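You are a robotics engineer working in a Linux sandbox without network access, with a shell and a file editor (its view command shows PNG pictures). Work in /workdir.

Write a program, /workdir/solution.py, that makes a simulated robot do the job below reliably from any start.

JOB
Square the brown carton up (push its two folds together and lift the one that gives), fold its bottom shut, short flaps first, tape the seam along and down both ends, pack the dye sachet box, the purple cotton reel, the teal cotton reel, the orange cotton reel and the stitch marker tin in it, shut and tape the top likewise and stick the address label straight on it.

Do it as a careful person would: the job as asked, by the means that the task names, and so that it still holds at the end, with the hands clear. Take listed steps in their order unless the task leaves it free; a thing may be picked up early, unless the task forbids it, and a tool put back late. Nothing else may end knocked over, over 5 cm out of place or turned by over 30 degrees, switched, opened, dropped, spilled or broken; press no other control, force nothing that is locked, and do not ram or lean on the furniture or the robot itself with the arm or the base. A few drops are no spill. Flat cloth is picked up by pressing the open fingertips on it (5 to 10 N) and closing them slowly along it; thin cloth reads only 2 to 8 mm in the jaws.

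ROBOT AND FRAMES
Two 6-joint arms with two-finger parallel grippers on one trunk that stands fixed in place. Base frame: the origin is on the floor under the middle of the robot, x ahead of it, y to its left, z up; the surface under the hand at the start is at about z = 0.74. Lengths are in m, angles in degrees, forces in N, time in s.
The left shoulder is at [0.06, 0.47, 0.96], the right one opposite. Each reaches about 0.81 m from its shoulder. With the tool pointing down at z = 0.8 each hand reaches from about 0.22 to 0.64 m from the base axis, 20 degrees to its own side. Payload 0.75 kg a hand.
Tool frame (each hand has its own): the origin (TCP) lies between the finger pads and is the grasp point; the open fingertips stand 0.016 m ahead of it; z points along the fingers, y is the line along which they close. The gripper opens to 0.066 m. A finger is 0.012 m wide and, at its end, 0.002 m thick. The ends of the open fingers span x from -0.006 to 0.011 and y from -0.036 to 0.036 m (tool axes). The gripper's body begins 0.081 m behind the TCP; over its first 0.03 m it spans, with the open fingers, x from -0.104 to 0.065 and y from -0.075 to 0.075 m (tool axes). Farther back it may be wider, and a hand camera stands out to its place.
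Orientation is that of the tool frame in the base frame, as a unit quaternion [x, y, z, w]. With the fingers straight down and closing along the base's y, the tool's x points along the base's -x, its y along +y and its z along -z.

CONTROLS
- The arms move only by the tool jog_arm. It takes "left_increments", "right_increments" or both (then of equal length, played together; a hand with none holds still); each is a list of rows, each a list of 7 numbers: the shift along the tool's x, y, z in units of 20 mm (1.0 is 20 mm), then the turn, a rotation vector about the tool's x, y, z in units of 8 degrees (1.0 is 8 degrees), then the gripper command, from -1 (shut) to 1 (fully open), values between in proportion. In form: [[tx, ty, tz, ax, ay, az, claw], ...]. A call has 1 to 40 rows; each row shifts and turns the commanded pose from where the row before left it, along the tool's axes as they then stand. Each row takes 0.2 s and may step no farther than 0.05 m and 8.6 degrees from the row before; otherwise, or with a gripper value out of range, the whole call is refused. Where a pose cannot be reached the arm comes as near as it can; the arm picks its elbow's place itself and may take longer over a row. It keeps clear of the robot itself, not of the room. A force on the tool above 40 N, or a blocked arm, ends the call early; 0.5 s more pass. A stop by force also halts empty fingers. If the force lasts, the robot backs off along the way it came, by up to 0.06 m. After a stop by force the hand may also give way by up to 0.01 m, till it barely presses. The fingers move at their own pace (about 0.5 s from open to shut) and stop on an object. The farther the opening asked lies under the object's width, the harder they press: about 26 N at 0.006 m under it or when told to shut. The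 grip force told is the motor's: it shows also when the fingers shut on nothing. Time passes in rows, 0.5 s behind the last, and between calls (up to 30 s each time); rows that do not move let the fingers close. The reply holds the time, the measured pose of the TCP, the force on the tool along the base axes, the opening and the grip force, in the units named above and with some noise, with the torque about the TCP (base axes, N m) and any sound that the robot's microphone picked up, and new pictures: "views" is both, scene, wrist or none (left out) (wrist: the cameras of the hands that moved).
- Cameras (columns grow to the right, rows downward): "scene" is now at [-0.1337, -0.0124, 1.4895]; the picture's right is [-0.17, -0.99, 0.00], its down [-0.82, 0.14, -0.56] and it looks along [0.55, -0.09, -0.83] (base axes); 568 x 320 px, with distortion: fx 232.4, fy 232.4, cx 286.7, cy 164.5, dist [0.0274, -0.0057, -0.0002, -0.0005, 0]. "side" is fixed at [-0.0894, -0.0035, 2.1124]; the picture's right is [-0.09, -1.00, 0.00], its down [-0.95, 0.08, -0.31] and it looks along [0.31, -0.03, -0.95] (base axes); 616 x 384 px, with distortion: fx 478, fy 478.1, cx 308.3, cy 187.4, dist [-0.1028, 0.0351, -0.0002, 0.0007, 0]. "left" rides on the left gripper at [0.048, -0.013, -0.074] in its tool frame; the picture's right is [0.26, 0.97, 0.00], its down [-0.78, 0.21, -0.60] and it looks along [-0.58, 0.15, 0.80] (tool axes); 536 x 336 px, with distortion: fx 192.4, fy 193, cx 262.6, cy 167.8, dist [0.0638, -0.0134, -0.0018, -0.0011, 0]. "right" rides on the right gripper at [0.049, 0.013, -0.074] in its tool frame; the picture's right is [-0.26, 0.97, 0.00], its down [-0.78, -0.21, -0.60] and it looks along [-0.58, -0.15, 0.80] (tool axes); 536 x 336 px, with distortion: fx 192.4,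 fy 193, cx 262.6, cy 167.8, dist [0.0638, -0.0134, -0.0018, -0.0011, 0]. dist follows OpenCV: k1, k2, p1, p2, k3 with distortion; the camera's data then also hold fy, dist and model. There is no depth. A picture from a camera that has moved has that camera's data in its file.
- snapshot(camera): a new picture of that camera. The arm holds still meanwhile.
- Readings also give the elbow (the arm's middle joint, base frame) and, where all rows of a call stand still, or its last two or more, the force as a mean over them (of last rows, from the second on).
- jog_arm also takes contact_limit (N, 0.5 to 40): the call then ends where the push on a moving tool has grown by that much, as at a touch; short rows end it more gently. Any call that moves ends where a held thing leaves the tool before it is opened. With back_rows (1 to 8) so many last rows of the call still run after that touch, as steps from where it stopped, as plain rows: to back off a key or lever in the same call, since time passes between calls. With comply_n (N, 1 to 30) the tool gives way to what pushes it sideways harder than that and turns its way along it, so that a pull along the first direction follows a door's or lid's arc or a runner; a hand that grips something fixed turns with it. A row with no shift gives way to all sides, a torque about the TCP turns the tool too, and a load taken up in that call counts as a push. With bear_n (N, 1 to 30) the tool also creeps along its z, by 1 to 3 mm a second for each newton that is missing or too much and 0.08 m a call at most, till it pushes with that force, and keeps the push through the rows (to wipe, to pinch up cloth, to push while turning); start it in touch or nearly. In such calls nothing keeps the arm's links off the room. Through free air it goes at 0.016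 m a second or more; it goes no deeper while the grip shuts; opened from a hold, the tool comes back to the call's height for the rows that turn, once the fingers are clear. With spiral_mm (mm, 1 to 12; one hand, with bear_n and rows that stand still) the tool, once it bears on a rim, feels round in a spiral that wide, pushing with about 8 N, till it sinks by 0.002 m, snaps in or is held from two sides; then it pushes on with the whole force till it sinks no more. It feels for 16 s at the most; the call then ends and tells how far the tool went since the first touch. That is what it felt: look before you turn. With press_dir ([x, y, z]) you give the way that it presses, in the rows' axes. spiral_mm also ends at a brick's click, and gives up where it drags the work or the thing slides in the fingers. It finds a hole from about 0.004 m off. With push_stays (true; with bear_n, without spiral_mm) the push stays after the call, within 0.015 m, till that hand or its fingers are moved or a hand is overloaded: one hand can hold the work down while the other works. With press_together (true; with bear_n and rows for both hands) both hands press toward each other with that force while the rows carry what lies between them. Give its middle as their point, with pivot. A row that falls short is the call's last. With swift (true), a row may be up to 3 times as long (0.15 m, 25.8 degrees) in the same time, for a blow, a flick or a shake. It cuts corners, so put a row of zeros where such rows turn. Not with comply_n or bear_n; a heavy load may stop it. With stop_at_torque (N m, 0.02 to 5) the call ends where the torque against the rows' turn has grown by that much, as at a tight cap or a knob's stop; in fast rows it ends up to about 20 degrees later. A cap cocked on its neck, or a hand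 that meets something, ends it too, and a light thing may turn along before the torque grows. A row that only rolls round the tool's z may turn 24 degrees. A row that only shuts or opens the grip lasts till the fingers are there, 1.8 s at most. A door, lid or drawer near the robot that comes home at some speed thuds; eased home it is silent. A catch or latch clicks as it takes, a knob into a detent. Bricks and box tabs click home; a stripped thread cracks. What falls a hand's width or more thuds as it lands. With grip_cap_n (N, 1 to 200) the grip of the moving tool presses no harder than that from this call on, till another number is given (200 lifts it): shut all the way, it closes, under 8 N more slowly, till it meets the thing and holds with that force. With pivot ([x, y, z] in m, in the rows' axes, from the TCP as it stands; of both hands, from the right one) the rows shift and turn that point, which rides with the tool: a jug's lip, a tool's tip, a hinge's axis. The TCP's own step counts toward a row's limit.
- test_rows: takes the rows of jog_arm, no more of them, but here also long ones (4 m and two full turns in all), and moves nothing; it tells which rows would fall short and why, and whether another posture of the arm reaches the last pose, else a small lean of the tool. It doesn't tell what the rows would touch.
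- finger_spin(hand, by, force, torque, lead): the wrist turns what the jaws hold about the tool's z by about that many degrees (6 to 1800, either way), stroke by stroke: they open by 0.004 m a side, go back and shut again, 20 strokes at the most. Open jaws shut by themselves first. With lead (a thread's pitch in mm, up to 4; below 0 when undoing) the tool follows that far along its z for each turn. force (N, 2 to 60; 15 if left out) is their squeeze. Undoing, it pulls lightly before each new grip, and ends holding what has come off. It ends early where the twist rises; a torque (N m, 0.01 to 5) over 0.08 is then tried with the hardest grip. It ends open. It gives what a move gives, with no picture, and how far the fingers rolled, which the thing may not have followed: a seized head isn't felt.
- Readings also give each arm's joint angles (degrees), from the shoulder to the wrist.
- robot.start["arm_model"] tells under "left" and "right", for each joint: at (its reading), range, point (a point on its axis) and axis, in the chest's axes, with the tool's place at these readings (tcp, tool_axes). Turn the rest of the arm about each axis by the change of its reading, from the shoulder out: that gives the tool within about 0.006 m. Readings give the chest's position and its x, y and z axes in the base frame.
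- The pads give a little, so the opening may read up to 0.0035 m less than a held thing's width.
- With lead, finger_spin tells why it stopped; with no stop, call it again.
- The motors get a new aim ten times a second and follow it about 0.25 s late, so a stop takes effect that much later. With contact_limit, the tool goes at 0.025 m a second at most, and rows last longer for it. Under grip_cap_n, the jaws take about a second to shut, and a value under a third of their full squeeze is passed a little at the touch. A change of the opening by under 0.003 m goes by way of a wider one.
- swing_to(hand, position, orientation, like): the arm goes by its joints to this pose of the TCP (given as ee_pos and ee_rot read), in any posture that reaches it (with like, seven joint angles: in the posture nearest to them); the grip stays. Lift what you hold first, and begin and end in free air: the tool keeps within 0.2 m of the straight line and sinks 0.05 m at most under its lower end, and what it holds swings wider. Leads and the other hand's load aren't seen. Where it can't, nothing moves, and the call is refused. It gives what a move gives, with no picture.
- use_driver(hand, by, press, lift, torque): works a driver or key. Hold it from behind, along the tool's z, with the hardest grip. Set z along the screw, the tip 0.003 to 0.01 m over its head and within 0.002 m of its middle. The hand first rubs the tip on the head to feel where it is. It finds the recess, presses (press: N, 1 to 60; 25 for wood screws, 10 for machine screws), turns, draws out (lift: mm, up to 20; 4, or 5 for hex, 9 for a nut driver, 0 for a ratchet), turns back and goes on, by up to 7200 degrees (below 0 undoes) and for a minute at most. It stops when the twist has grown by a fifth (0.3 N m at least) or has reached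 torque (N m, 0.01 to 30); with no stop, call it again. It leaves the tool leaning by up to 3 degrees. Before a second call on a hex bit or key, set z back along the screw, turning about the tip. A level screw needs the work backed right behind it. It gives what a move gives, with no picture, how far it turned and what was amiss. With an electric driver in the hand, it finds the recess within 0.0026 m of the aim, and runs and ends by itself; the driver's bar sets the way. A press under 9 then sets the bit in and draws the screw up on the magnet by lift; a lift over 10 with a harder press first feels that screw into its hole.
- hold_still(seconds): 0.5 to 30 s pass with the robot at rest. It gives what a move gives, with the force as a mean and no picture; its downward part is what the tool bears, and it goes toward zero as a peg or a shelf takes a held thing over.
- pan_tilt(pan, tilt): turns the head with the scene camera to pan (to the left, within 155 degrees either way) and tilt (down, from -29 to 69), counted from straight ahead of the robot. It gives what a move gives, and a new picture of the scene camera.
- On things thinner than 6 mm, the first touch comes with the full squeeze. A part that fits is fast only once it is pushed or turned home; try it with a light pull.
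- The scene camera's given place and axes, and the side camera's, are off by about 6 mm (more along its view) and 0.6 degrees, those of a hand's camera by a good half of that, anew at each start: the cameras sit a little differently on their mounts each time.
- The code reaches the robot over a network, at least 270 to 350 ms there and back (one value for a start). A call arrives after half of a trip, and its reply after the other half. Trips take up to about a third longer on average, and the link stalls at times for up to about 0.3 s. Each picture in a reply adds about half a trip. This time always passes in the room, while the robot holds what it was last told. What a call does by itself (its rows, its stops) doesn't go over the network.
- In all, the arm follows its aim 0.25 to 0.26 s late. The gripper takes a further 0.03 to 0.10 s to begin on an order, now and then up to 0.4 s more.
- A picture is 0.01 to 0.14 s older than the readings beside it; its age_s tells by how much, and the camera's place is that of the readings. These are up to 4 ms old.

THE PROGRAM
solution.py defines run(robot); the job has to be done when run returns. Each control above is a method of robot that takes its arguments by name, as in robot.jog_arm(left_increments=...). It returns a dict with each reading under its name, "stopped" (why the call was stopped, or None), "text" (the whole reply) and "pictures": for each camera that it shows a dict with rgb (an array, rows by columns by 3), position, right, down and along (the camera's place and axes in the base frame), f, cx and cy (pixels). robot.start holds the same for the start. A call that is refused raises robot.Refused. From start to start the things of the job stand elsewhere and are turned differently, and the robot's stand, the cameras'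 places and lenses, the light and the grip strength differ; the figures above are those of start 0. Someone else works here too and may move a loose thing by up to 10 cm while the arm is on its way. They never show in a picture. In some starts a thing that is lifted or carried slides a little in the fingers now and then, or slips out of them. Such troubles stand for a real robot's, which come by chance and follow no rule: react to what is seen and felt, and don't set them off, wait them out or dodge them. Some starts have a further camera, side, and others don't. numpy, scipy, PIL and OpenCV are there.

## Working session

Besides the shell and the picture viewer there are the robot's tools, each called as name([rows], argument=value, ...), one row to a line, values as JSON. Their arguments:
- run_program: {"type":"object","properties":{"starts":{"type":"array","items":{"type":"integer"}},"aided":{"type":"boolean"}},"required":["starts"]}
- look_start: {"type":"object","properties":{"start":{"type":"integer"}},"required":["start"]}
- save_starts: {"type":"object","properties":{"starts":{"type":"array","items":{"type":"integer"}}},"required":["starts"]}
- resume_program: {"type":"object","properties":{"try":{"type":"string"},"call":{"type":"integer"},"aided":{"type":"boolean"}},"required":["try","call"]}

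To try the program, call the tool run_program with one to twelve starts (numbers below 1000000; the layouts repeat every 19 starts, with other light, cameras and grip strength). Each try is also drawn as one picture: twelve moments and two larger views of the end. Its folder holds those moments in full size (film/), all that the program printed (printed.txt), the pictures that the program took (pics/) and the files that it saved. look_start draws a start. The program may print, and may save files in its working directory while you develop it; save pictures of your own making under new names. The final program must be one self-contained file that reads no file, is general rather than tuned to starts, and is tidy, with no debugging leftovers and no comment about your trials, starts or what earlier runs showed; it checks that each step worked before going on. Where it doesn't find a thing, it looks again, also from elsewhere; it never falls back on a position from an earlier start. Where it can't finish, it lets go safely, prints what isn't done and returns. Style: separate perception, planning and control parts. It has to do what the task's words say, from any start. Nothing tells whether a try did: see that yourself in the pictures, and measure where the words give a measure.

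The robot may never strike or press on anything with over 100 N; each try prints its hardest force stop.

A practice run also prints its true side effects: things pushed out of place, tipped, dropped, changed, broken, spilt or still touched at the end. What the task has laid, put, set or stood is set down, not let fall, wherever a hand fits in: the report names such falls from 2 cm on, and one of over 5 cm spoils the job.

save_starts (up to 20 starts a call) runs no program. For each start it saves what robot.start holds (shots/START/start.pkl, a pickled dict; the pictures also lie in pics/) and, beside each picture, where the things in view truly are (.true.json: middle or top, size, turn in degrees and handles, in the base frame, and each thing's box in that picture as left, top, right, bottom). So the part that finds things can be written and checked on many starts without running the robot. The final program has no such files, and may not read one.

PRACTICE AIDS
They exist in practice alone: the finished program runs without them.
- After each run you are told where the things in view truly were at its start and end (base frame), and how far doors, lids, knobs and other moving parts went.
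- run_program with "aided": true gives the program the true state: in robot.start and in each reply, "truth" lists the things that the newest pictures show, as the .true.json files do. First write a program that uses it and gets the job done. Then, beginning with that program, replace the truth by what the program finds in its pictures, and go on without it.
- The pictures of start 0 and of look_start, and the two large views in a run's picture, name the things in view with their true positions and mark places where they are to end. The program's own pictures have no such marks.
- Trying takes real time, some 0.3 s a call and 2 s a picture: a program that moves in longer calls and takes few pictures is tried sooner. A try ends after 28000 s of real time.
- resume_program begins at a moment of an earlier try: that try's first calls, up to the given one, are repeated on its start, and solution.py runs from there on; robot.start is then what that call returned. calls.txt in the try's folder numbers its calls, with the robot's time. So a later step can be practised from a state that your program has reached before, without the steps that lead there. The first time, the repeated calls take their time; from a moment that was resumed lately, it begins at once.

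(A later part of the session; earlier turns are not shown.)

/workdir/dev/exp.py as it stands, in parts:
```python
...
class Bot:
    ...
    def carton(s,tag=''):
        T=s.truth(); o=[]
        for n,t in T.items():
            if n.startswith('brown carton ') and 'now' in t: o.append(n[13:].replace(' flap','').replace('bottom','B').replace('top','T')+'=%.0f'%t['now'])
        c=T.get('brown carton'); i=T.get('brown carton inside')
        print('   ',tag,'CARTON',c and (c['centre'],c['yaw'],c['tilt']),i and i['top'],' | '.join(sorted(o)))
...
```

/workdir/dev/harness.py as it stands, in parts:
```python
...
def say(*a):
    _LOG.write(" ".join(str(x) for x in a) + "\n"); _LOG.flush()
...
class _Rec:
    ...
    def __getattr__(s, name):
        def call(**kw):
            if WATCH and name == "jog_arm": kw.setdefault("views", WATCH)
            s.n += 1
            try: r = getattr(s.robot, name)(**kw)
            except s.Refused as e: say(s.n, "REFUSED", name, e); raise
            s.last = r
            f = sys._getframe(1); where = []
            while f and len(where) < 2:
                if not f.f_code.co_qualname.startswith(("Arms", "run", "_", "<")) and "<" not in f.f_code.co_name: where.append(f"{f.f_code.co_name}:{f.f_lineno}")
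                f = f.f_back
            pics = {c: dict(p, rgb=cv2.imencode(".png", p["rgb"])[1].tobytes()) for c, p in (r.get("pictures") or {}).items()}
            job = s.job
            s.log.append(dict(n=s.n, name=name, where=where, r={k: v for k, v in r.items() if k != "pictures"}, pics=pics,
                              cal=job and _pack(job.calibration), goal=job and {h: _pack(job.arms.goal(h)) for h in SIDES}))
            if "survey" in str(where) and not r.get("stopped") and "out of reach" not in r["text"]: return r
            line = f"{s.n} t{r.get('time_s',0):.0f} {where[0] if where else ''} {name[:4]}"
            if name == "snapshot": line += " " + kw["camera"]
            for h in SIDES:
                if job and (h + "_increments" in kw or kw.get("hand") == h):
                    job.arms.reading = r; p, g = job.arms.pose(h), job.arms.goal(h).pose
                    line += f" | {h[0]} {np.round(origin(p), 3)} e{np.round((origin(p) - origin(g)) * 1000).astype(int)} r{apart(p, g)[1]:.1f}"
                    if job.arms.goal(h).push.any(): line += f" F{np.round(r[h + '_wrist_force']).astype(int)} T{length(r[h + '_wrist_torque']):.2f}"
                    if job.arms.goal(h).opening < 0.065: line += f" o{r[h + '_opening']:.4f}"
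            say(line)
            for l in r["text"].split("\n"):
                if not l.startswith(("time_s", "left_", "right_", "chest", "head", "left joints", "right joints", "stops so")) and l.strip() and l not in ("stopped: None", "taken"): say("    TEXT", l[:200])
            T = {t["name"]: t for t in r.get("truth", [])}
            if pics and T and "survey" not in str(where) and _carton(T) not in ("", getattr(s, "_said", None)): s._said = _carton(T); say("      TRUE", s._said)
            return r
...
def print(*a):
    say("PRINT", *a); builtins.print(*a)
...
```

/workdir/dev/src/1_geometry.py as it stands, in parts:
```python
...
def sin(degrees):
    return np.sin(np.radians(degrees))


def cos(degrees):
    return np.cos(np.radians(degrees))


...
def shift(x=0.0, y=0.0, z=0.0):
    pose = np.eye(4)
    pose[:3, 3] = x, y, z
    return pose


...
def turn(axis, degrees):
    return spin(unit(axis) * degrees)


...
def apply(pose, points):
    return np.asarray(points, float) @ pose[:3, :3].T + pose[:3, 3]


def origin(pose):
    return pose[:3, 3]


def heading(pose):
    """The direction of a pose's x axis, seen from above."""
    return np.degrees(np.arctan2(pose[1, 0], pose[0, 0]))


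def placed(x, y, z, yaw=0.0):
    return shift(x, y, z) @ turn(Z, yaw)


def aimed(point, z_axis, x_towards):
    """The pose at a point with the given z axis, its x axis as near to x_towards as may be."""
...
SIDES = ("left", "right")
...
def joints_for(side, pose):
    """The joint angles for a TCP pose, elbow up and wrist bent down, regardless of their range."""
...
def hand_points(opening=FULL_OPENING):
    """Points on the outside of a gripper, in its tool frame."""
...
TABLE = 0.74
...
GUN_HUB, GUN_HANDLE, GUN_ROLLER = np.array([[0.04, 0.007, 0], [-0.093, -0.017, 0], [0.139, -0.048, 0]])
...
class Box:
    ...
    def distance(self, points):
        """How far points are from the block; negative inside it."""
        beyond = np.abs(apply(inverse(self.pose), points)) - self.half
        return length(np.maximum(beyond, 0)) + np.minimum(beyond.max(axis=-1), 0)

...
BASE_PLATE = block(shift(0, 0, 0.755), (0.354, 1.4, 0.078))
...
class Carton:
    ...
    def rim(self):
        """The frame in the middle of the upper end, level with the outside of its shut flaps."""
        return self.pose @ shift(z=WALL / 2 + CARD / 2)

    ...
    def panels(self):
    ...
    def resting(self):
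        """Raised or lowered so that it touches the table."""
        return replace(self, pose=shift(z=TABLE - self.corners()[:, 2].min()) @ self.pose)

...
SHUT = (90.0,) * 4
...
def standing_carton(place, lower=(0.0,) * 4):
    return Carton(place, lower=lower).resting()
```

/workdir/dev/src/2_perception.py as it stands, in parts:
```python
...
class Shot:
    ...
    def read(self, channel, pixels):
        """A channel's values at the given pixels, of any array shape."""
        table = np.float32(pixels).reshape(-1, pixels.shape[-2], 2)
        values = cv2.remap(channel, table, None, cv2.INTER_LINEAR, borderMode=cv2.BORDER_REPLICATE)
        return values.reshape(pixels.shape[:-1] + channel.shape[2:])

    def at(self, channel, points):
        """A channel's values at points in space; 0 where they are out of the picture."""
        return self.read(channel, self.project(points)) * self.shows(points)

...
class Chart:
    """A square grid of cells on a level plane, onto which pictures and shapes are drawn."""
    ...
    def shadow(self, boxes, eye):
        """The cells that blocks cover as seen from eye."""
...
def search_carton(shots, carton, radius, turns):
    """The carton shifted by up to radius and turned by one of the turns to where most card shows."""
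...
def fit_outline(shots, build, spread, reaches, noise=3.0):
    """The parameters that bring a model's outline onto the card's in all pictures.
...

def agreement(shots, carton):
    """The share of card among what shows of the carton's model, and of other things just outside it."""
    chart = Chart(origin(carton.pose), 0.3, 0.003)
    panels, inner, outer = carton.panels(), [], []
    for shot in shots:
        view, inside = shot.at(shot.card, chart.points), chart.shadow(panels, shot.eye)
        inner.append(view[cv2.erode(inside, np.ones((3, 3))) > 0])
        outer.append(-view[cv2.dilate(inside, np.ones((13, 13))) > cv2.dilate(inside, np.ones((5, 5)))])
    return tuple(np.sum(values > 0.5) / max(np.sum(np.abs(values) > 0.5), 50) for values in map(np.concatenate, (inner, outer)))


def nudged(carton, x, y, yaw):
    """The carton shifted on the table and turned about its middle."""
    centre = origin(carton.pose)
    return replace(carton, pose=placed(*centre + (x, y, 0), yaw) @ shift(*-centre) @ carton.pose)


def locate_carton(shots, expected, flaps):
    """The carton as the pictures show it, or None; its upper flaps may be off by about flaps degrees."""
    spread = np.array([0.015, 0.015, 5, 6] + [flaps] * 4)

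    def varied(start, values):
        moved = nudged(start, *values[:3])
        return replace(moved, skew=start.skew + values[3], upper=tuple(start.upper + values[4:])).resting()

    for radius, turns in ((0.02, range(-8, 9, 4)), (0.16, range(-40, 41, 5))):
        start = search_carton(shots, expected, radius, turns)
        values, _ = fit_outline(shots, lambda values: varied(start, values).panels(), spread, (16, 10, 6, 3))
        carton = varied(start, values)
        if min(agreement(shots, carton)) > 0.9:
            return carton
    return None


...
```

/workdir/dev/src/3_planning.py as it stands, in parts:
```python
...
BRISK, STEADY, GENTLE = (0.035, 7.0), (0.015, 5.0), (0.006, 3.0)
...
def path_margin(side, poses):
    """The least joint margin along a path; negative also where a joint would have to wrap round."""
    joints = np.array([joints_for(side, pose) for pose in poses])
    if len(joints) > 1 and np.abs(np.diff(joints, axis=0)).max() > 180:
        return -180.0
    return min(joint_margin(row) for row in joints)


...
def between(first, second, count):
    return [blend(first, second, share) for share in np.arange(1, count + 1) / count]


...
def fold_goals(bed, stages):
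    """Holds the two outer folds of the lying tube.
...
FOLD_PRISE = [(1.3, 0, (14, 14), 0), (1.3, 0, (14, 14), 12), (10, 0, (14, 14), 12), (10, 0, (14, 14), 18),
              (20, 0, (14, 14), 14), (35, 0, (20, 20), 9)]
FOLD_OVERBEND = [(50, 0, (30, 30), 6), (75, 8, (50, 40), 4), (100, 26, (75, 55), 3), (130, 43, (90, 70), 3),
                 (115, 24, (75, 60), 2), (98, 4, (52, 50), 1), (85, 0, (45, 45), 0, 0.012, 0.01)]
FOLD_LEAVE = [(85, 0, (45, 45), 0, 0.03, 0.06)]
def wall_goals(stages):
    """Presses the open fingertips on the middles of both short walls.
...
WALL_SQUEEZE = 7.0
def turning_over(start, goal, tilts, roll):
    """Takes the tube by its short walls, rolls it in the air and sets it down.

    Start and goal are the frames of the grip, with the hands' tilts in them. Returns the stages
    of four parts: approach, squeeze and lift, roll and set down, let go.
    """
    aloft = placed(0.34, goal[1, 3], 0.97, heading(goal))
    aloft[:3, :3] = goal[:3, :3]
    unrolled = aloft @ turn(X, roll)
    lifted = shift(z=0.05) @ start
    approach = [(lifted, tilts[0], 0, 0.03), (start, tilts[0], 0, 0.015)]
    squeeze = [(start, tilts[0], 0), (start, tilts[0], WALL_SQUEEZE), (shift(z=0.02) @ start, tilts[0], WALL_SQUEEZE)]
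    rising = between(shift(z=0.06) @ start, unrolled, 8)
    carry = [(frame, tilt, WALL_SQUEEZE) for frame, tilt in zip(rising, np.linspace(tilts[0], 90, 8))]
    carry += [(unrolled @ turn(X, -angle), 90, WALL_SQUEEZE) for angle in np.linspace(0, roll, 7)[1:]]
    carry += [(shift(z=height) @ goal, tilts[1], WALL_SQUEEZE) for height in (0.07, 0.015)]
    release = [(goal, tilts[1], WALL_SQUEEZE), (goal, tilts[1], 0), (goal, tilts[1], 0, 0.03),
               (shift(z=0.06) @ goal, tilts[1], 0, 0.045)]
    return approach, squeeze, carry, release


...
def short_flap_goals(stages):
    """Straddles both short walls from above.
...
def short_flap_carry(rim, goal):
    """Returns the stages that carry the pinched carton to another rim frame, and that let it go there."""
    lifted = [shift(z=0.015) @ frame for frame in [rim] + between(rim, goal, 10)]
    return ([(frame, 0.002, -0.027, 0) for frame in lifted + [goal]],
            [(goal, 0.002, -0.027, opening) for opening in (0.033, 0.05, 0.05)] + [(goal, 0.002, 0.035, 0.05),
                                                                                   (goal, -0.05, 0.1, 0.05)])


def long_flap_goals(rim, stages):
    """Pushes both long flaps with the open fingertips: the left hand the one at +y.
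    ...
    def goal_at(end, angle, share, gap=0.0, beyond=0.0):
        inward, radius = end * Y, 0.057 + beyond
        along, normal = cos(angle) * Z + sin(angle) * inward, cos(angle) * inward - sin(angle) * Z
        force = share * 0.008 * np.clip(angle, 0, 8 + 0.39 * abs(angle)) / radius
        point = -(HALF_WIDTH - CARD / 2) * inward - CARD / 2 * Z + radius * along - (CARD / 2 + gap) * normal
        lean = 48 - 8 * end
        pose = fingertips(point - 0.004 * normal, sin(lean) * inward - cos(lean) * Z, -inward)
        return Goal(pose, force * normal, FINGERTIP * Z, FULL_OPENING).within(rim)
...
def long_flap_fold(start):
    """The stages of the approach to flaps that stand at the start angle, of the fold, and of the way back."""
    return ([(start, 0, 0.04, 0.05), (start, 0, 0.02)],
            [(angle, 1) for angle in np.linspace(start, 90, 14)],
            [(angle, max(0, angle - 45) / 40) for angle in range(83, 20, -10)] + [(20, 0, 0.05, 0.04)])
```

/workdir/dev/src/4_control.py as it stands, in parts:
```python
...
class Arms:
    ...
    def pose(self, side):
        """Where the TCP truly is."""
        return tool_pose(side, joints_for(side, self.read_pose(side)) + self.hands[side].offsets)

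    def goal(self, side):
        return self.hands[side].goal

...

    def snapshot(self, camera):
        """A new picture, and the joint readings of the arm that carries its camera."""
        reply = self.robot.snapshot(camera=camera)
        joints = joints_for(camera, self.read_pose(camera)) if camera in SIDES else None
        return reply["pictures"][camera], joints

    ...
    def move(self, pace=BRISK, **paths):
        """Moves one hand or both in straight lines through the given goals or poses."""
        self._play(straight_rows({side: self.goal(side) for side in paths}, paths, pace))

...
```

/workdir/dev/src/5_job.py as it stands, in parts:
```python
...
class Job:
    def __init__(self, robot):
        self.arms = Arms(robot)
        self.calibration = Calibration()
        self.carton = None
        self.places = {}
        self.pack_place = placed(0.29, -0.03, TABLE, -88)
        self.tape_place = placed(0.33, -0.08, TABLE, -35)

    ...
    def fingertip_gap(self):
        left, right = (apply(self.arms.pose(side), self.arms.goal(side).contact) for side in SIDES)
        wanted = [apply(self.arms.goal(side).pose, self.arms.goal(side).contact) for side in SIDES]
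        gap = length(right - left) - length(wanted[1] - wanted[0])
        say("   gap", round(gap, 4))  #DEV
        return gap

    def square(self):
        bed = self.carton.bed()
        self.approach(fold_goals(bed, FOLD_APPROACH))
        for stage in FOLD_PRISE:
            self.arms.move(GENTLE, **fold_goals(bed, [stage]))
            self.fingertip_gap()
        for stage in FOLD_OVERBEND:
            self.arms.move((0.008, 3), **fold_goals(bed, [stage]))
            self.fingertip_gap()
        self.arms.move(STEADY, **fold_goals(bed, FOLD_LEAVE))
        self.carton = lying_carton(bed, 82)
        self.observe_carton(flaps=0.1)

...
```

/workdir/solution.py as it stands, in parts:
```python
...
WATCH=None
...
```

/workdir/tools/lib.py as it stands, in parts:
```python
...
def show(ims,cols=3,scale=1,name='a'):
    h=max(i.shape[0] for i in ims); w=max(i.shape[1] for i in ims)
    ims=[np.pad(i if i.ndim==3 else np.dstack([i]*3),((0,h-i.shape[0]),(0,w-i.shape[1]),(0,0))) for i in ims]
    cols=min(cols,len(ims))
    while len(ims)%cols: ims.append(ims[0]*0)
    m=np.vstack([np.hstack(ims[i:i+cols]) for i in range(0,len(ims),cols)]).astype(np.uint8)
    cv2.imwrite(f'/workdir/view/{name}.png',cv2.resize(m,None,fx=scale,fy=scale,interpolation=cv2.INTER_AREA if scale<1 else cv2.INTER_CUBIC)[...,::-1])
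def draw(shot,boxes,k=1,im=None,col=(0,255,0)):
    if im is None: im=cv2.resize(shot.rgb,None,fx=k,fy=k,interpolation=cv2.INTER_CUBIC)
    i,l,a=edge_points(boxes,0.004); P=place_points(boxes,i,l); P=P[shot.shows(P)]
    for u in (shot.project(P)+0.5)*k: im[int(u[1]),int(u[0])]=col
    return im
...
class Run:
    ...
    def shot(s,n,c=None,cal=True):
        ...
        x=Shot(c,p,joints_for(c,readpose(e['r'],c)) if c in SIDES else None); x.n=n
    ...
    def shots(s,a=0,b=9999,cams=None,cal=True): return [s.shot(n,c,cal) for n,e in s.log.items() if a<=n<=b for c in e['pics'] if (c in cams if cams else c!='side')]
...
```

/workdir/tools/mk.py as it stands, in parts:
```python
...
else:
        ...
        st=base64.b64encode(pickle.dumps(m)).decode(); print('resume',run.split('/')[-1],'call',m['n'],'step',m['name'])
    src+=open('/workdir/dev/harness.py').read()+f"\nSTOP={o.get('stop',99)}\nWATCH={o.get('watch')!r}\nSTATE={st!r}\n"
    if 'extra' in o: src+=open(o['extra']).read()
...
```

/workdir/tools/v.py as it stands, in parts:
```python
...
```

```bash
cd /workdir && python3 - <<'E'
p='dev/src/3_planning.py'; s=open(p).read()
a=s.index("    aloft = placed(0.34"); b=s.index("    carry += [(shift(z=height)")
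s=s[:a]+'''    unrolled = shift(*np.array([0.34, goal[1, 3], 0.98]) - origin(goal)) @ goal @ turn(X, roll)
    approach = [(shift(z=0.05) @ start, tilts[0], 0, 0.03), (start, tilts[0], 0, 0.015)]
    squeeze = [(start, tilts[0], 0), (start, tilts[0], WALL_SQUEEZE), (shift(z=0.02) @ start, tilts[0], WALL_SQUEEZE)]
    lifted = shift(z=0.1) @ start
    carry = [(frame, tilts[0], WALL_SQUEEZE) for frame in [lifted] + between(lifted, unrolled, 6)]
    carry += [(unrolled @ turn(X, -angle), 90, WALL_SQUEEZE) for angle in np.linspace(0, roll, 7)]
'''+s[b:]
s=s.replace("lean = 48 - 8 * end","lean = 44 - 12 * end")
open(p,'w').write(s)
E
cat > /tmp/a.py <<'E'
exec(open('/workdir/tools/lib.py').read())
grip=aimed((-0.055,-0.017,-0.008),sin(47)*X-cos(47)*Z,X)
def gp(rim,a,z,g): return rim@aimed((a,0,z),-Y,-Z*cos(g)+X*sin(g))@shift(*-GUN_ROLLER)@grip
def m(P): return min(path_margin(s,[g.pose for g in P[s]]) for s in SIDES)
for yaw in(-25,-32,-40):
  for x,y in((0.31,-0.04),(0.31,-0.09),(0.34,-0.04),(0.34,-0.09),(0.37,-0.04),(0.37,-0.09)):
    o=f'{yaw} {x} {y}:'
    for low in((0,0,0,0),SHUT):
        st=standing_carton(placed(x,y,TABLE,yaw),low); rim=st.rim
        P=long_flap_goals(rim,sum(long_flap_fold(0 if low[0]==0 else -45),[]))
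        o+=f" long {[round(path_margin(s,[g.pose for g in P[s]])) for s in SIDES]} short {m(short_flap_goals(short_flap_carry(rim,rim)[1])):.0f}"
        T=[gp(rim,*w) for w in((.15,-.04,0),(.128,0,0),(.11,.014,15),(0,.014,25),(-.11,.014,40),(-.128,0,48),(-.128,-.05,48),(-.14,-.05,30))]
        o+=f" tape {path_margin('right',T):.0f}"
        if low[0]==0:
            up=standing_carton(placed(0.29,-0.03,TABLE,-88),SHUT)
            P=wall_goals(sum(turning_over(st.pose@turn(X,180),up.pose,(140,55),-180),[]))
            o+=f" flip {[round(path_margin(s,[g.pose for g in P[s]])) for s in SIDES]} plate {min(BASE_PLATE.distance(apply(g.pose,hand_points())).min() for g in P['left']):.3f}|"
    print(o)
E
python3 /tmp/a.py
```

```text
-25 0.31 -0.04: long [35, 22] short 18 tape 38 flip [-180, -16] plate 0.030| long [27, 6] short 27 tape 26
-25 0.31 -0.09: long [29, 20] short 6 tape 38 flip [-180, 10] plate 0.030| long [21, 7] short 16 tape 24
-25 0.34 -0.04: long [31, 24] short 1 tape 39 flip [-180, -16] plate 0.030| long [24, 8] short 24 tape 27
-25 0.34 -0.09: long [24, 22] short -4 tape 39 flip [-180, -16] plate 0.030| long [18, 9] short 14 tape 26
-25 0.37 -0.04: long [27, 26] short -16 tape 30 flip [-180, -16] plate 0.030| long [20, 11] short 9 tape 29
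-25 0.37 -0.09: long [20, 24] short -16 tape 37 flip [-180, -16] plate 0.030| long [13, 12] short 9 tape 25
-32 0.31 -0.04: long [31, 21] short 23 tape 25 flip [-180, 11] plate 0.030| long [23, 4] short 29 tape 24
-32 0.31 -0.09: long [24, 19] short 15 tape 38 flip [-180, 11] plate 0.030| long [17, 4] short 19 tape 24
-32 0.34 -0.04: long [27, 23] short 16 tape 28 flip [-180, -11] plate 0.030| long [20, 5] short 27 tape 26
-32 0.34 -0.09: long [19, 20] short 9 tape 38 flip [-180, 11] plate 0.030| long [13, 5] short 17 tape 24
-32 0.37 -0.04: long [22, 24] short -4 tape 30 flip [-180, -16] plate 0.030| long [15, 6] short 21 tape 27
-32 0.37 -0.09: long [8, 22] short -2 tape 39 flip [-180, -16] plate 0.030| long [8, 7] short 14 tape 25
-40 0.31 -0.04: long [26, 23] short 26 tape -16 flip [-180, 11] plate 0.030| long [19, 9] short 31 tape 10
-40 0.31 -0.09: long [15, 20] short 20 tape 26 flip [-180, 11] plate 0.030| long [11, 6] short 22 tape 22
-40 0.34 -0.04: long [17, 23] short 26 tape -15 flip [-180, 11] plate 0.030| long [13, 7] short 29 tape 14
-40 0.34 -0.09: long [-13, 20] short 17 tape 28 flip [-180, 11] plate 0.030| long [6, 4] short 20 tape 24
-40 0.37 -0.04: long [-10, 24] short 15 tape -5 flip [-180, 2] plate 0.030| long [4, 6] short 27 tape 15
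-40 0.37 -0.09: long [-16, 21] short 10 tape 30 flip [-180, 11] plate 0.030| long [-16, 4] short 17 tape 26
```

```bash
cd /workdir && cat > /tmp/a.py <<'E'
exec(open('/workdir/tools/lib.py').read())
st=standing_carton(placed(0.33,-0.07,TABLE,-32)); up=standing_carton(placed(0.29,-0.03,TABLE,-88),SHUT)
P=wall_goals(sum(turning_over(st.pose@turn(X,180),up.pose,(140,55),-180),[]))
for a,b in zip(P['left'],P['right']): print(np.round(joints_for('left',a.pose)).astype(int),np.round(joints_for('right',b.pose)).astype(int),round(BASE_PLATE.distance(apply(a.pose,hand_points())).min(),3))
E
python3 /tmp/a.py
```

```text
[ 86  14 107 -48  44 -95] [ 26  51  43  35 107  62] 0.082
[ 84  21 107 -55  39 -87] [27 51 53 34 98 58] 0.036
[ 83  22 105 -54  38 -90] [28 49 57 34 96 58] 0.044
[ 83  22 105 -54  38 -90] [28 49 57 34 96 58] 0.044
[ 83  20 104 -51  40 -94] [28 47 55 34 98 59] 0.06
[  83   13   97  -41   50 -108] [ 28  45  44  36 109  67] 0.135
[  78    7  106  -37   40 -121] [27 36 61 37 99 69] 0.14
[  71    2  111  -26   31 -141] [26 28 74 39 89 73] 0.146
[  64   -1  114   -5   27 -172] [26 20 85 41 81 77] 0.153
[ 56  -1 114  18  29 153] [27 13 95 42 72 83] 0.163
[ 48   1 111  33  37 128] [ 29   7 104  43  63  89] 0.176
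[ 42   5 106  40  46 112] [ 32   1 111  43  54  99] 0.19
[ 33  18 128 120  71  29] [ 21  17 129 106  80  32] 0.138
[ 33  18 128 120  71  -1] [ 21  17 129 106  80   2] 0.137
[ 33  18 128 120  71 -31] [ 21  17 129 106  80 -28] 0.137
[ 33  18 128 120  71 -61] [ 21  17 129 106  80 -58] 0.151
[ 33  18 128 120  71 -91] [ 21  17 129 106  80 -88] 0.146
[  33   18  128  120   71 -121] [  21   17  129  106   80 -118] 0.146
[  33   18  128  120   71 -151] [  21   17  129  106   80 -148] 0.148
[  43   15  131  105   37 -139] [  31   12  136   93   46 -139] 0.059
[  43   25  131  118   41 -154] [  31   23  136  103   47 -155] 0.035
[  43   28  131  120   42 -158] [  31   26  135  106   48 -158] 0.031
[  43   28  131  120   42 -158] [  31   26  135  106   48 -158] 0.031
[  39   26  135  118   45 -160] [  26   26  138  102   50 -160] 0.03
[  37   13  138  105   41 -145] [  23   12  140   89   50 -145] 0.051
```

```bash
cd /workdir && cat > /tmp/a.py <<'E'
exec(open('/workdir/tools/lib.py').read())
for yaw in(-25,-32,-40):
  for x,y in((0.31,-0.04),(0.31,-0.09),(0.34,-0.04),(0.34,-0.09),(0.37,-0.06)):
    st=standing_carton(placed(x,y,TABLE,yaw)); up=standing_carton(placed(0.29,-0.03,TABLE,-88),SHUT)
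    P=wall_goals(sum(turning_over(st.pose,up.pose@turn(X,180),(40,138),180),[]))
    P2=wall_goals(sum(turning_over(st.pose,up.pose@turn(X,180),(40,138),-180),[]))
    print(yaw,x,y,[round(path_margin(s,[g.pose for g in P[s]])) for s in SIDES],[round(path_margin(s,[g.pose for g in P2[s]])) for s in SIDES],f"plate {min(BASE_PLATE.distance(apply(g.pose,hand_points())).min() for g in P['left']):.3f}")
for a,b in zip(P['left'],P['right']): print(np.round(joints_for('left',a.pose)).astype(int),np.round(joints_for('right',b.pose)).astype(int),round(BASE_PLATE.distance(apply(a.pose,hand_points())).min(),3))
E
python3 /tmp/a.py
```

```text
-25 0.31 -0.04 [18, -16] [-180, -180] plate 0.032
-25 0.31 -0.09 [18, 10] [-180, -180] plate 0.032
-25 0.34 -0.04 [18, -16] [-180, -180] plate 0.037
-25 0.34 -0.09 [18, -16] [-180, -180] plate 0.037
-25 0.37 -0.06 [18, -16] [-180, -180] plate 0.037
-32 0.31 -0.04 [18, 16] [-180, -180] plate 0.032
-32 0.31 -0.09 [18, 18] [-180, -180] plate 0.032
-32 0.34 -0.04 [18, -11] [-180, -180] plate 0.037
-32 0.34 -0.09 [18, 12] [-180, -180] plate 0.037
-32 0.37 -0.06 [18, -16] [-180, -180] plate 0.037
-40 0.31 -0.04 [18, 23] [-180, -180] plate 0.032
-40 0.31 -0.09 [18, 23] [-180, -180] plate 0.032
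-40 0.34 -0.04 [18, 18] [-180, -180] plate 0.037
-40 0.34 -0.09 [18, 21] [-180, -180] plate 0.037
-40 0.37 -0.06 [17, 10] [-180, -180] plate 0.037
[ 75   9 114 -46  31  70] [  23   53   39   37  106 -112] 0.098
[ 74  17 114 -57  25  82] [  24   53   49   36   97 -117] 0.059
[ 73  18 111 -55  25  78] [  26   51   52   36   95 -117] 0.063
[ 73  18 111 -55  25  78] [  26   51   52   36   95 -117] 0.063
[ 73  16 110 -49  27  72] [  26   50   51   36   97 -115] 0.082
[ 73   9 104 -35  38  55] [  26   48   38   38  108 -107] 0.152
[ 68   5 108 -25  31  38] [  25   37   58   38   97 -106] 0.156
[ 63   2 112 -10  27  14] [  25   28   73   39   87 -104] 0.161
[ 57   0 113   9  27 -14] [  26   21   85   41   79 -100] 0.166
[ 52   1 112  25  32 -38] [ 27  14  95  42  70 -96] 0.173
[ 46   2 110  35  38 -56] [ 29   7 104  43  62 -89] 0.181
[ 42   5 106  40  46 -68] [ 32   1 111  43  54 -81] 0.19
[  33   18  128  120   71 -151] [  21   17  129  106   80 -148] 0.148
[  33   18  128  120   71 -121] [  21   17  129  106   80 -118] 0.146
[ 33  18 128 120  71 -91] [ 21  17 129 106  80 -88] 0.146
[ 33  18 128 120  71 -61] [ 21  17 129 106  80 -58] 0.151
[ 33  18 128 120  71 -31] [ 21  17 129 106  80 -28] 0.137
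[ 33  18 128 120  71  -1] [ 21  17 129 106  80   2] 0.137
[ 33  18 128 120  71  29] [ 21  17 129 106  80  32] 0.138
[ 47  11 125  72  27  78] [ 37   8 131  69  36  68] 0.072
[ 47  20 126  92  26  55] [ 37  17 132  85  34  49] 0.039
[ 47  23 126  98  26  49] [ 37  20 132  90  33  44] 0.038
[ 47  23 126  98  26  49] [ 37  20 132  90  33  44] 0.038
[ 43  21 131  99  28  44] [ 32  19 136  88  36  40] 0.037
[ 41   9 133  77  30  66] [ 29   6 136  70  39  59] 0.063
```

```bash
cd /workdir && sed -i 's/placed(0.33, -0.08, TABLE, -35)/placed(0.33, -0.07, TABLE, -35)/' dev/src/5_job.py && sed -i 's/lying_carton(\*t\[.centre.\]\[:2\],t\[.yaw.\])/lying_carton(placed(*t["centre"][:2],TABLE,t["yaw"]))/' tools/t_find.py && python3 tools/mk.py watch=scene
```

```text
(no output)
```

run_program(starts=[15], aided=true)

```text
start 15: the program ran to its end; ended at 148 s after 70 calls; force stops 0; side effects: none; picture: runs/046_start15/film.png
truly, at the start (base frame, m): brown carton middle [0.442, -0.045, 0.742], turned -90.0 degrees; dye sachet box middle [0.449, 0.183, 0.755], turned 10.0 degrees; brown carton inside top [0.397, -0.045, 0.818], turned -90.0 degrees; purple cotton reel middle [0.362, 0.306, 0.761], turned -159.0 degrees; teal cotton reel middle [0.337, 0.23, 0.761], turned -80.0 degrees; orange cotton reel middle [0.479, 0.308, 0.761], turned -128.0 degrees; stitch marker tin middle [0.38, 0.399, 0.753], turned 77.0 degrees; address label middle [0.562, 0.23, 0.815], turned -90.0 degrees; brown carton left bottom flap middle [0.357, -0.01, 0.748], turned to 0.0 degrees (shut 90.0, open 0.0); brown carton front bottom flap middle [0.353, -0.045, 0.742], turned to 0.0 degrees (shut 90.0, open 0.0); brown carton left wall middle [0.442,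 -0.01, 0.748], turned to 2.0 degrees (shut 90.0, open 0.0); brown carton back bottom flap middle [0.353, -0.195, 0.751], turned to 0.0 degrees (shut 90.0, open 0.0); brown carton left top flap middle [0.527, -0.01, 0.748], turned to 0.0 degrees (shut 90.0, open 0.0); brown carton back wall middle [0.442, -0.195, 0.751], turned to 178.0 degrees (shut 90.0, open 0.0); brown carton front top flap middle [0.531, -0.045, 0.742], turned to 0.0 degrees (shut 90.0, open 0.0); brown carton back top flap middle [0.531, -0.195, 0.751], turned to 0.0 degrees (shut 90.0, open 0.0)
truly, at the end (base frame, m): brown carton middle [0.445, -0.049, 0.742], turned -91.0 degrees; dye sachet box middle [0.45, 0.184, 0.755], turned 10.0 degrees; brown carton inside top [0.4, -0.049, 0.818], turned -91.0 degrees; purple cotton reel middle [0.362, 0.306, 0.761], turned -159.0 degrees; teal cotton reel middle [0.337, 0.23, 0.761], turned -80.0 degrees; orange cotton reel middle [0.479, 0.308, 0.761], turned -128.0 degrees; stitch marker tin middle [0.38, 0.399, 0.753], turned 77.0 degrees; address label middle [0.562, 0.23, 0.815], turned -90.0 degrees; brown carton back wall middle [0.444, -0.087, 0.891], turned to 104.6 degrees (shut 90.0, open 0.0); brown carton back top flap middle [0.533, -0.088, 0.891], turned to 0.0 degrees (shut 90.0, open 0.0); brown carton right wall middle [0.443, -0.18, 0.816], turned to 75.4 degrees (shut 90.0, open 0.0); brown carton left wall middle [0.446, 0.044, 0.817], turned to 75.4 degrees (shut 90.0, open 0.0); brown carton right top flap middle [0.528, -0.181, 0.816], turned to -0.0 degrees (shut 90.0, open 0.0); brown carton back bottom flap middle [0.355, -0.086, 0.891], turned to 0.0 degrees (shut 90.0, open 0.0); brown carton left top flap middle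 [0.531, 0.043, 0.817], turned to 0.0 degrees (shut 90.0, open 0.0); brown carton right bottom flap middle [0.358, -0.179, 0.816], turned to -0.0 degrees (shut 90.0, open 0.0)
truly, parts that move: brown carton left bottom flap turns from 90 (shut) to 0 (open) degrees: 0 at the start, 0 to 0 on the way, 0 at the end; brown carton front bottom flap turns from 90 (shut) to 0 (open) degrees: 0 at the start, 0 to 0.5 on the way, 0.5 at the end; brown carton left wall turns from 90 (shut) to 0 (open) degrees: 2 at the start, 2 to 133 on the way, 75.4 at the end; brown carton back bottom flap turns from 90 (shut) to 0 (open) degrees: 0 at the start, 0 to 0 on the way, 0 at the end; brown carton left top flap turns from 90 (shut) to 0 (open) degrees: 0 at the start, 0 to 0 on the way, 0 at the end; brown carton back wall turns from 90 (shut) to 0 (open) degrees: 178 at the start, 47 to 178 on the way, 104.6 at the end; brown carton front top flap turns from 90 (shut) to 0 (open) degrees: 0 at the start, 0 to 0 on the way, 0 at the end; brown carton back top flap turns from 90 (shut) to 0 (open) degrees: 0 at the start, 0 to 0 on the way, 0 at the end
```

```bash
cd /workdir && python3 tools/v.py - 0 999 scene 16
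```

```text
== 0 survey (call 0)
    leaflet (array([ 0.639 , -0.1179]), -1)
    address label (array([0.559 , 0.2291]), 0)
    tape gun (array([ 0.464 , -0.4569]), 11)
    purple cotton reel (array([0.356 , 0.3041]), 0)
    teal cotton reel (array([0.331 , 0.2291]), 0)
    orange cotton reel (array([0.472 , 0.3061]), 0)
    dye sachet box (array([0.444 , 0.1831]), 10)
    stitch marker tin (array([0.374 , 0.4021]), 0)
== 1 square (call 43)
44 t101 travel:1228 jog_ | l [0.437 0.088 0.818] e[-1  0  1] r0.4 | r [ 0.437 -0.331  0.816] e[ 0  1 -1] r0.4
      TRUE in [0.397, -0.045, 0.818] yaw -90.0 tilt 0 bW=178 lW=2 rW=2
45 t103 approach:1233 jog_ | l [0.438 0.088 0.763] e[0 0 2] r0.3 | r [ 0.437 -0.329  0.761] e[0 2 0] r0.5
46 t105 approach:1234 jog_ | l [0.44  0.087 0.761] e[ 2 -1  0] r0.6 | r [ 0.439 -0.333  0.763] e[ 1 -2  2] r0.8
47 t106 approach:1234 jog_ | l [0.438 0.088 0.761] e[0 0 0] r0.4 | r [ 0.437 -0.332  0.758] e[-1  0 -3] r0.5
48 t107 approach:1234 jog_ | r [ 0.439 -0.331  0.765] e[1 1 4] r0.5
49 t109 square:1293 jog_ | l [0.438 0.074 0.757] e[0 1 0] r0.4 | r [ 0.437 -0.317  0.76 ] e[-1  0  0] r0.5
   gap 0.0013
50 t111 square:1293 jog_ | l [0.435 0.07  0.758] e[-3 -3  1] r0.6 F[-5 14  2] T0.21 | r [ 0.437 -0.311  0.761] e[-1  5  1] r0.4 F[ -8 -11   4] T0.14
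      TRUE in [0.397, -0.045, 0.819] yaw -90.0 tilt 0 bW=178 lW=2 rW=2
   gap -0.0085
51 t113 square:1293 jog_ | l [0.435 0.07  0.758] e[-3 -3  1] r0.6 F[-8 16  2] T0.27 | r [ 0.437 -0.31   0.785] e[-1  5  2] r0.2 F[ 0 -9 -7] T0.17
      TRUE in [0.397, -0.041, 0.824] yaw -90.0 tilt 3 bW=176 lW=4 rW=4
   gap -0.0074
52 t114 square:1293 jog_ | l [0.434 0.069 0.758] e[-4 -4  1] r0.6 F[-8 22  2] T0.20 | r [ 0.437 -0.308  0.786] e[-1  6  3] r0.3 F[  2 -14  -5] T0.16
      TRUE in [0.396, -0.045, 0.819] yaw -90.0 tilt 0 bW=169 lW=11 rW=11
   gap -0.0094
53 t116 square:1293 jog_ | l [0.435 0.068 0.758] e[-3 -5  1] r0.3 F[ 0 10  0] T0.18 | r [ 0.437 -0.303  0.812] e[0 5 3] r0.5 F[  0 -11  -6] T0.19
      TRUE in [0.397, -0.047, 0.819] yaw -90.0 tilt 1 bW=158 lW=22 rW=22
   gap -0.0093
54 t119 square:1293 jog_ | l [0.434 0.069 0.758] e[-4 -5  1] r0.7 F[12 -6 -8] T0.35 | r [ 0.437 -0.286  0.845] e[-1  5  3] r0.1 F[ 0 -6 -4] T0.31
      TRUE in [0.396, -0.048, 0.819] yaw -90.0 tilt 0 bW=143 lW=37 rW=37
   gap -0.0089
55 t121 square:1296 jog_ | l [0.433 0.071 0.758] e[-5 -5  1] r0.5 F[10 -5 -9] T0.32 | r [ 0.437 -0.263  0.871] e[-1  3  2] r0.4 F[ 2 -1 -4] T0.34
      TRUE in [0.395, -0.049, 0.82] yaw -90.0 tilt 1 bW=128 lW=52 rW=52
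   gap -0.0079
56 t124 square:1296 jog_ | l [0.434 0.073 0.782] e[-4 -4  2] r0.8 F[ 5 -2 -5] T0.23 | r [ 0.438 -0.228  0.895] e[0 2 5] r0.6 F[-8 -4  2] T0.36
      TRUE tilt 8 bW=105 lW=75 rW=75
   gap -0.005
57 t127 square:1296 jog_ | l [0.435 0.055 0.841] e[-3 -3  0] r0.7 F[-2  2  3] T0.31 | r [ 0.438 -0.214  0.895] e[0 1 2] r0.3 F[ 2 -1  5] T0.29
      TRUE in [0.396, -0.092, 0.859] yaw -90.0 tilt 26 bW=79 lW=101 rW=101
   gap -0.0034
58 t129 square:1296 jog_ | l [0.433 0.017 0.892] e[-5 -3  0] r0.5 F[-6  6  4] T0.30 | r [ 0.436 -0.18   0.897] e[-2  2  1] r0.4 F[-3 -2  4] T0.31
      TRUE tilt 44 bW=47 lW=133 rW=133
   gap -0.0049
59 t132 square:1296 jog_ | l [0.436 0.057 0.838] e[-2 -4  3] r0.6 F[  8  -5 -10] T0.29 | r [ 0.436 -0.168  0.901] e[-2  3  3] r0.5 F[ 1 -2 -5] T0.31
      TRUE in [0.397, -0.09, 0.858] yaw -90.0 tilt 25 bW=62 lW=118 rW=118
   gap -0.0071
60 t135 square:1296 jog_ | l [0.438 0.072 0.771] e[ 0 -6  6] r1.2 F[-9  6 12] T0.63 | r [ 0.437 -0.161  0.902] e[-1  1  3] r0.2 F[ 2 -1 -5] T0.32
      TRUE tilt 6 bW=78 lW=102 rW=102
   gap -0.0085
61 t137 square:1296 jog_ | l [0.439 0.087 0.763] e[ 1 -4  3] r0.6 | r [ 0.438 -0.198  0.911] e[0 0 1] r0.3
      TRUE in [0.4, -0.049, 0.818] yaw -91.0 tilt 0 bW=104 lW=76 rW=76
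   gap -0.0039
62 t139 square:1298 jog_ | l [0.439 0.107 0.812] e[ 1 -1  2] r0.4 | r [ 0.438 -0.216  0.961] e[0 0 2] r0.1
      TRUE in [0.4, -0.049, 0.818] yaw -91.0 tilt 0 bW=105 lW=75 rW=75
63 t142 travel:1228 jog_ | l [0.397 0.086 0.974] e[ 1 -1  4] r0.6 | r [ 0.395 -0.201  0.972] e[1 0 2] r0.4
67 t146 travel:1228 jog_ | l [0.455 0.085 0.97 ] e[2 0 1] r0.4 | r [ 0.455 -0.2    0.968] e[ 3  0 -1] r0.1
EXC Traceback (most recent call last):
  File "solution.py", line 1416, in run
    say(f"== {k} {name} (call {rec.n})"); step()
                                          ~~~~^^
  File "solution.py", line 1300, in square
    self.observe_carton(flaps=0.1)
    ~~~~~~~~~~~~~~~~~~~^^^^^^^^^^^
  File "solution.py", line 1248, in observe_carton
    raise Failure("the carton is not to be seen as it should be")
<run_path>.Failure: the carton is not to be seen as it should be
```

```bash
cd /workdir && cat > tools/t_loc.py <<'E'
# t_loc.py run first last flaps [expected code]: shows the carton fit on those shots
exec(open('/workdir/tools/lib.py').read())
a=sys.argv[1:]; R=Run(a[0]); S=[s for s in R.shots(int(a[1]),int(a[2])) if R.log[s.n]['name']=='snapshot']; flaps=float(a[3]); exp=R.job.carton
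if len(a)>4: exec(a[4])
spread = np.array([0.015, 0.015, 5, 6] + [flaps] * 4)
def varied(start, values):
    moved = nudged(start, *values[:3]); return replace(moved, skew=start.skew + values[3], upper=tuple(start.upper + values[4:])).resting()
t=time.time(); start = search_carton(S, exp, 0.02, range(-8,9,4)); t1=time.time()
values, mf = fit_outline(S, lambda values: varied(start, values).panels(), spread, (16, 10, 6, 3)); c=varied(start,values)
print(origin(exp.pose),origin(start.pose),origin(c.pose),heading(c.pose),c.skew,np.round(c.upper),[(len(m),np.round(np.median(abs(m)),2)) for m in mf],agreement(S,c),[np.round(agreement([s],c),2) for s in S],t1-t,time.time()-t1)
show([draw(s,c.panels()) for s in S]+[np.uint8(127+127*s.card) for s in S],3,0.85)
E
python3 tools/t_loc.py - 64 66 0.1
```

```text
[ 0.438  -0.0573  0.8173] [ 0.438  -0.0723  0.8173] [ 0.4404 -0.0698  0.8159] -90.7019393610156 76.28799067000085 [ 0.  0. -0.  0.] [(87, np.float64(0.47)), (65, np.float64(0.52)), (120, np.float64(0.18))] (np.float64(0.9973588556784603), np.float64(0.8411876872786707)) [array([1.  , 0.87]), array([0.99, 0.8 ]), array([1.  , 0.85])] 0.055286407470703125 0.13170361518859863
```

View /workdir/view/a.png

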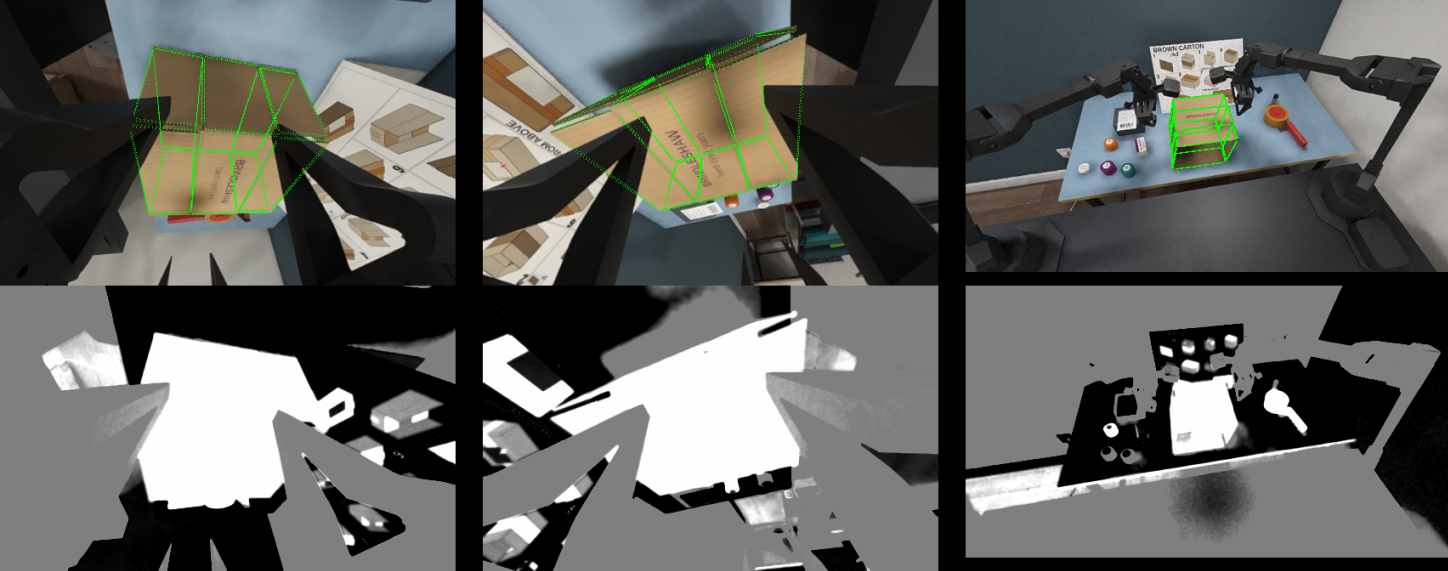

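```bash
cd /workdir && python3 - <<'E'
p='dev/src/2_perception.py'; s=open(p).read()
a=s.index("def agreement"); b=s.index("def nudged")
s=s[:a]+'''def confirmed(shots, carton, misfits):
    """Whether the pictures show card all over the carton's model, and its end at the model's outline."""
    chart = Chart(origin(carton.pose), 0.3, 0.003)
    inside = [cv2.erode(chart.shadow(carton.panels(), shot.eye), np.ones((3, 3))) > 0 for shot in shots]
    card = np.concatenate([shot.at(shot.card, chart.points)[cells] for shot, cells in zip(shots, inside)])
    close = np.abs(np.concatenate(misfits)) < 2
    say("      confirm", np.sum(card < -0.5) / np.sum(card > 0.5), close.sum(), close.mean())  #DEV
    return np.sum(card < -0.5) < 0.06 * np.sum(card > 0.5) and close.sum() > max(60, 0.75 * len(close))


'''+s[b:]
s=s.replace("values, _ = fit_outline(shots, lambda values: varied","values, misfits = fit_outline(shots, lambda values: varied").replace("if min(agreement(shots, carton)) > 0.9:","if confirmed(shots, carton, misfits):")
open(p,'w').write(s)
p='dev/src/3_planning.py'; s=open(p).read()
s=s.replace("(130, 43, (90, 70), 3),\n","(130, 43, (90, 70), 3), (142, 49, (90, 75), 2),\n")
open(p,'w').write(s)
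p='tools/t_loc.py'; s=open(p).read()
s=s.replace("agreement(S,c),[np.round(agreement([s],c),2) for s in S]","confirmed(S,c,mf)");open(p,'w').write(s)
p='dev/src/5_job.py'; s=open(p).read()
s=s.replace('''        for stage in FOLD_OVERBEND:
            self.arms.move((0.008, 3), **fold_goals(bed, [stage]))
            self.fingertip_gap()
''','''        self.arms.move((0.008, 3), **fold_goals(bed, FOLD_OVERBEND))
''').replace('''        for stage in FOLD_PRISE:
            self.arms.move(GENTLE, **fold_goals(bed, [stage]))
            self.fingertip_gap()
''','''        self.arms.move(GENTLE, **fold_goals(bed, FOLD_PRISE))
        self.fingertip_gap()
''');open(p,'w').write(s)
p='dev/harness.py'; s=open(p).read()
s=s.replace('''if "survey" in str(where) and not''','''if ("survey" in str(where) or where[0].startswith("travel") or name == "snapshot" and not WATCH) and not''')
open(p,'w').write(s)
E
python3 tools/mk.py watch=scene from=046:1
```

```text
resume 046_start15 call 43 step square
```

resume_program(try="046_start15", call=43, aided=true)

```text
start 15: the program ran to its end; ended at 226 s after 49 calls; force stops 0; side effects: none; picture: runs/047_start15/film.png
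truly, at the start (base frame, m): brown carton middle [0.442, -0.045, 0.742], turned -90.0 degrees; dye sachet box middle [0.449, 0.183, 0.755], turned 10.0 degrees; brown carton inside top [0.397, -0.045, 0.818], turned -90.0 degrees; purple cotton reel middle [0.362, 0.306, 0.761], turned -159.0 degrees; teal cotton reel middle [0.337, 0.23, 0.761], turned -80.0 degrees; orange cotton reel middle [0.479, 0.308, 0.761], turned -128.0 degrees; stitch marker tin middle [0.38, 0.399, 0.753], turned 77.0 degrees; address label middle [0.562, 0.23, 0.815], turned -90.0 degrees; brown carton left bottom flap middle [0.357, -0.01, 0.748], turned to 0.0 degrees (shut 90.0, open 0.0); brown carton front bottom flap middle [0.353, -0.045, 0.742], turned to 0.0 degrees (shut 90.0, open 0.0); brown carton left wall middle [0.442, -0.01, 0.748], turned to 2.0 degrees (shut 90.0, open 0.0); brown carton back bottom flap middle [0.353, -0.195, 0.751], turned to 0.0 degrees (shut 90.0, open 0.0); brown carton left top flap middle [0.527, -0.01, 0.748], turned to 0.0 degrees (shut 90.0, open 0.0); brown carton back wall middle [0.442, -0.195, 0.751], turned to 178.0 degrees (shut 90.0, open 0.0); brown carton front top flap middle [0.531, -0.045, 0.742], turned to 0.0 degrees (shut 90.0, open 0.0); brown carton back top flap middle [0.531, -0.195, 0.751], turned to 0.0 degrees (shut 90.0, open 0.0)
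truly, at the end (base frame, m): brown carton middle [0.293, -0.129, 0.866], turned -36.0 degrees; dye sachet box middle [0.449, 0.184, 0.755], turned 10.0 degrees; brown carton inside top [0.337, -0.067, 0.911], turned -36.0 degrees; purple cotton reel middle [0.362, 0.306, 0.761], turned -159.0 degrees; teal cotton reel middle [0.337, 0.23, 0.761], turned -80.0 degrees; orange cotton reel middle [0.479, 0.308, 0.761], turned -128.0 degrees; stitch marker tin middle [0.38, 0.399, 0.753], turned 77.0 degrees; address label middle [0.562, 0.23, 0.815], turned -90.0 degrees; brown carton front bottom flap middle [0.308, -0.107, 0.944], turned to 45.0 degrees (shut 90.0, open 0.0); brown carton back bottom flap middle [0.371, -0.031, 0.943], turned to 46.8 degrees (shut 90.0, open 0.0); brown carton left bottom flap middle [0.278, -0.027, 0.904], turned to 104.2 degrees (shut 90.0, open 0.0); brown carton left wall middle [0.249, -0.004, 0.866], turned to 87.3 degrees (shut 90.0, open 0.0); brown carton right bottom flap middle [0.402, -0.111, 0.904], turned to 104.1 degrees (shut 90.0, open 0.0); brown carton back wall middle [0.387, -0.008, 0.866], turned to 92.7 degrees (shut 90.0, open 0.0); brown carton right wall middle [0.431, -0.134, 0.866], turned to 87.3 degrees (shut 90.0, open 0.0); brown carton left top flap middle [0.249, -0.004, 0.782], turned to -0.3 degrees (shut 90.0, open 0.0)
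truly, parts that move: brown carton left bottom flap turns from 90 (shut) to 0 (open) degrees: 0 at the start, 0 to 172 on the way, 104.2 at the end; brown carton front bottom flap turns from 90 (shut) to 0 (open) degrees: 0 at the start, -0.3 to 89 on the way, 45 at the end; brown carton left wall turns from 90 (shut) to 0 (open) degrees: 2 at the start, 2 to 126.7 on the way, 87.3 at the end; brown carton back bottom flap turns from 90 (shut) to 0 (open) degrees: 0 at the start, -0.1 to 90.7 on the way, 46.8 at the end; brown carton left top flap turns from 90 (shut) to 0 (open) degrees: 0 at the start, -0.3 to 0 on the way, -0.3 at the end; brown carton back wall turns from 90 (shut) to 0 (open) degrees: 178 at the start, 53.3 to 178 on the way, 92.7 at the end; brown carton front top flap turns from 90 (shut) to 0 (open) degrees: 0 at the start, 0 to 0 on the way, 0 at the end; brown carton back top flap turns from 90 (shut) to 0 (open) degrees: 0 at the start, 0 to 0.9 on the way, 0.1 at the end
```

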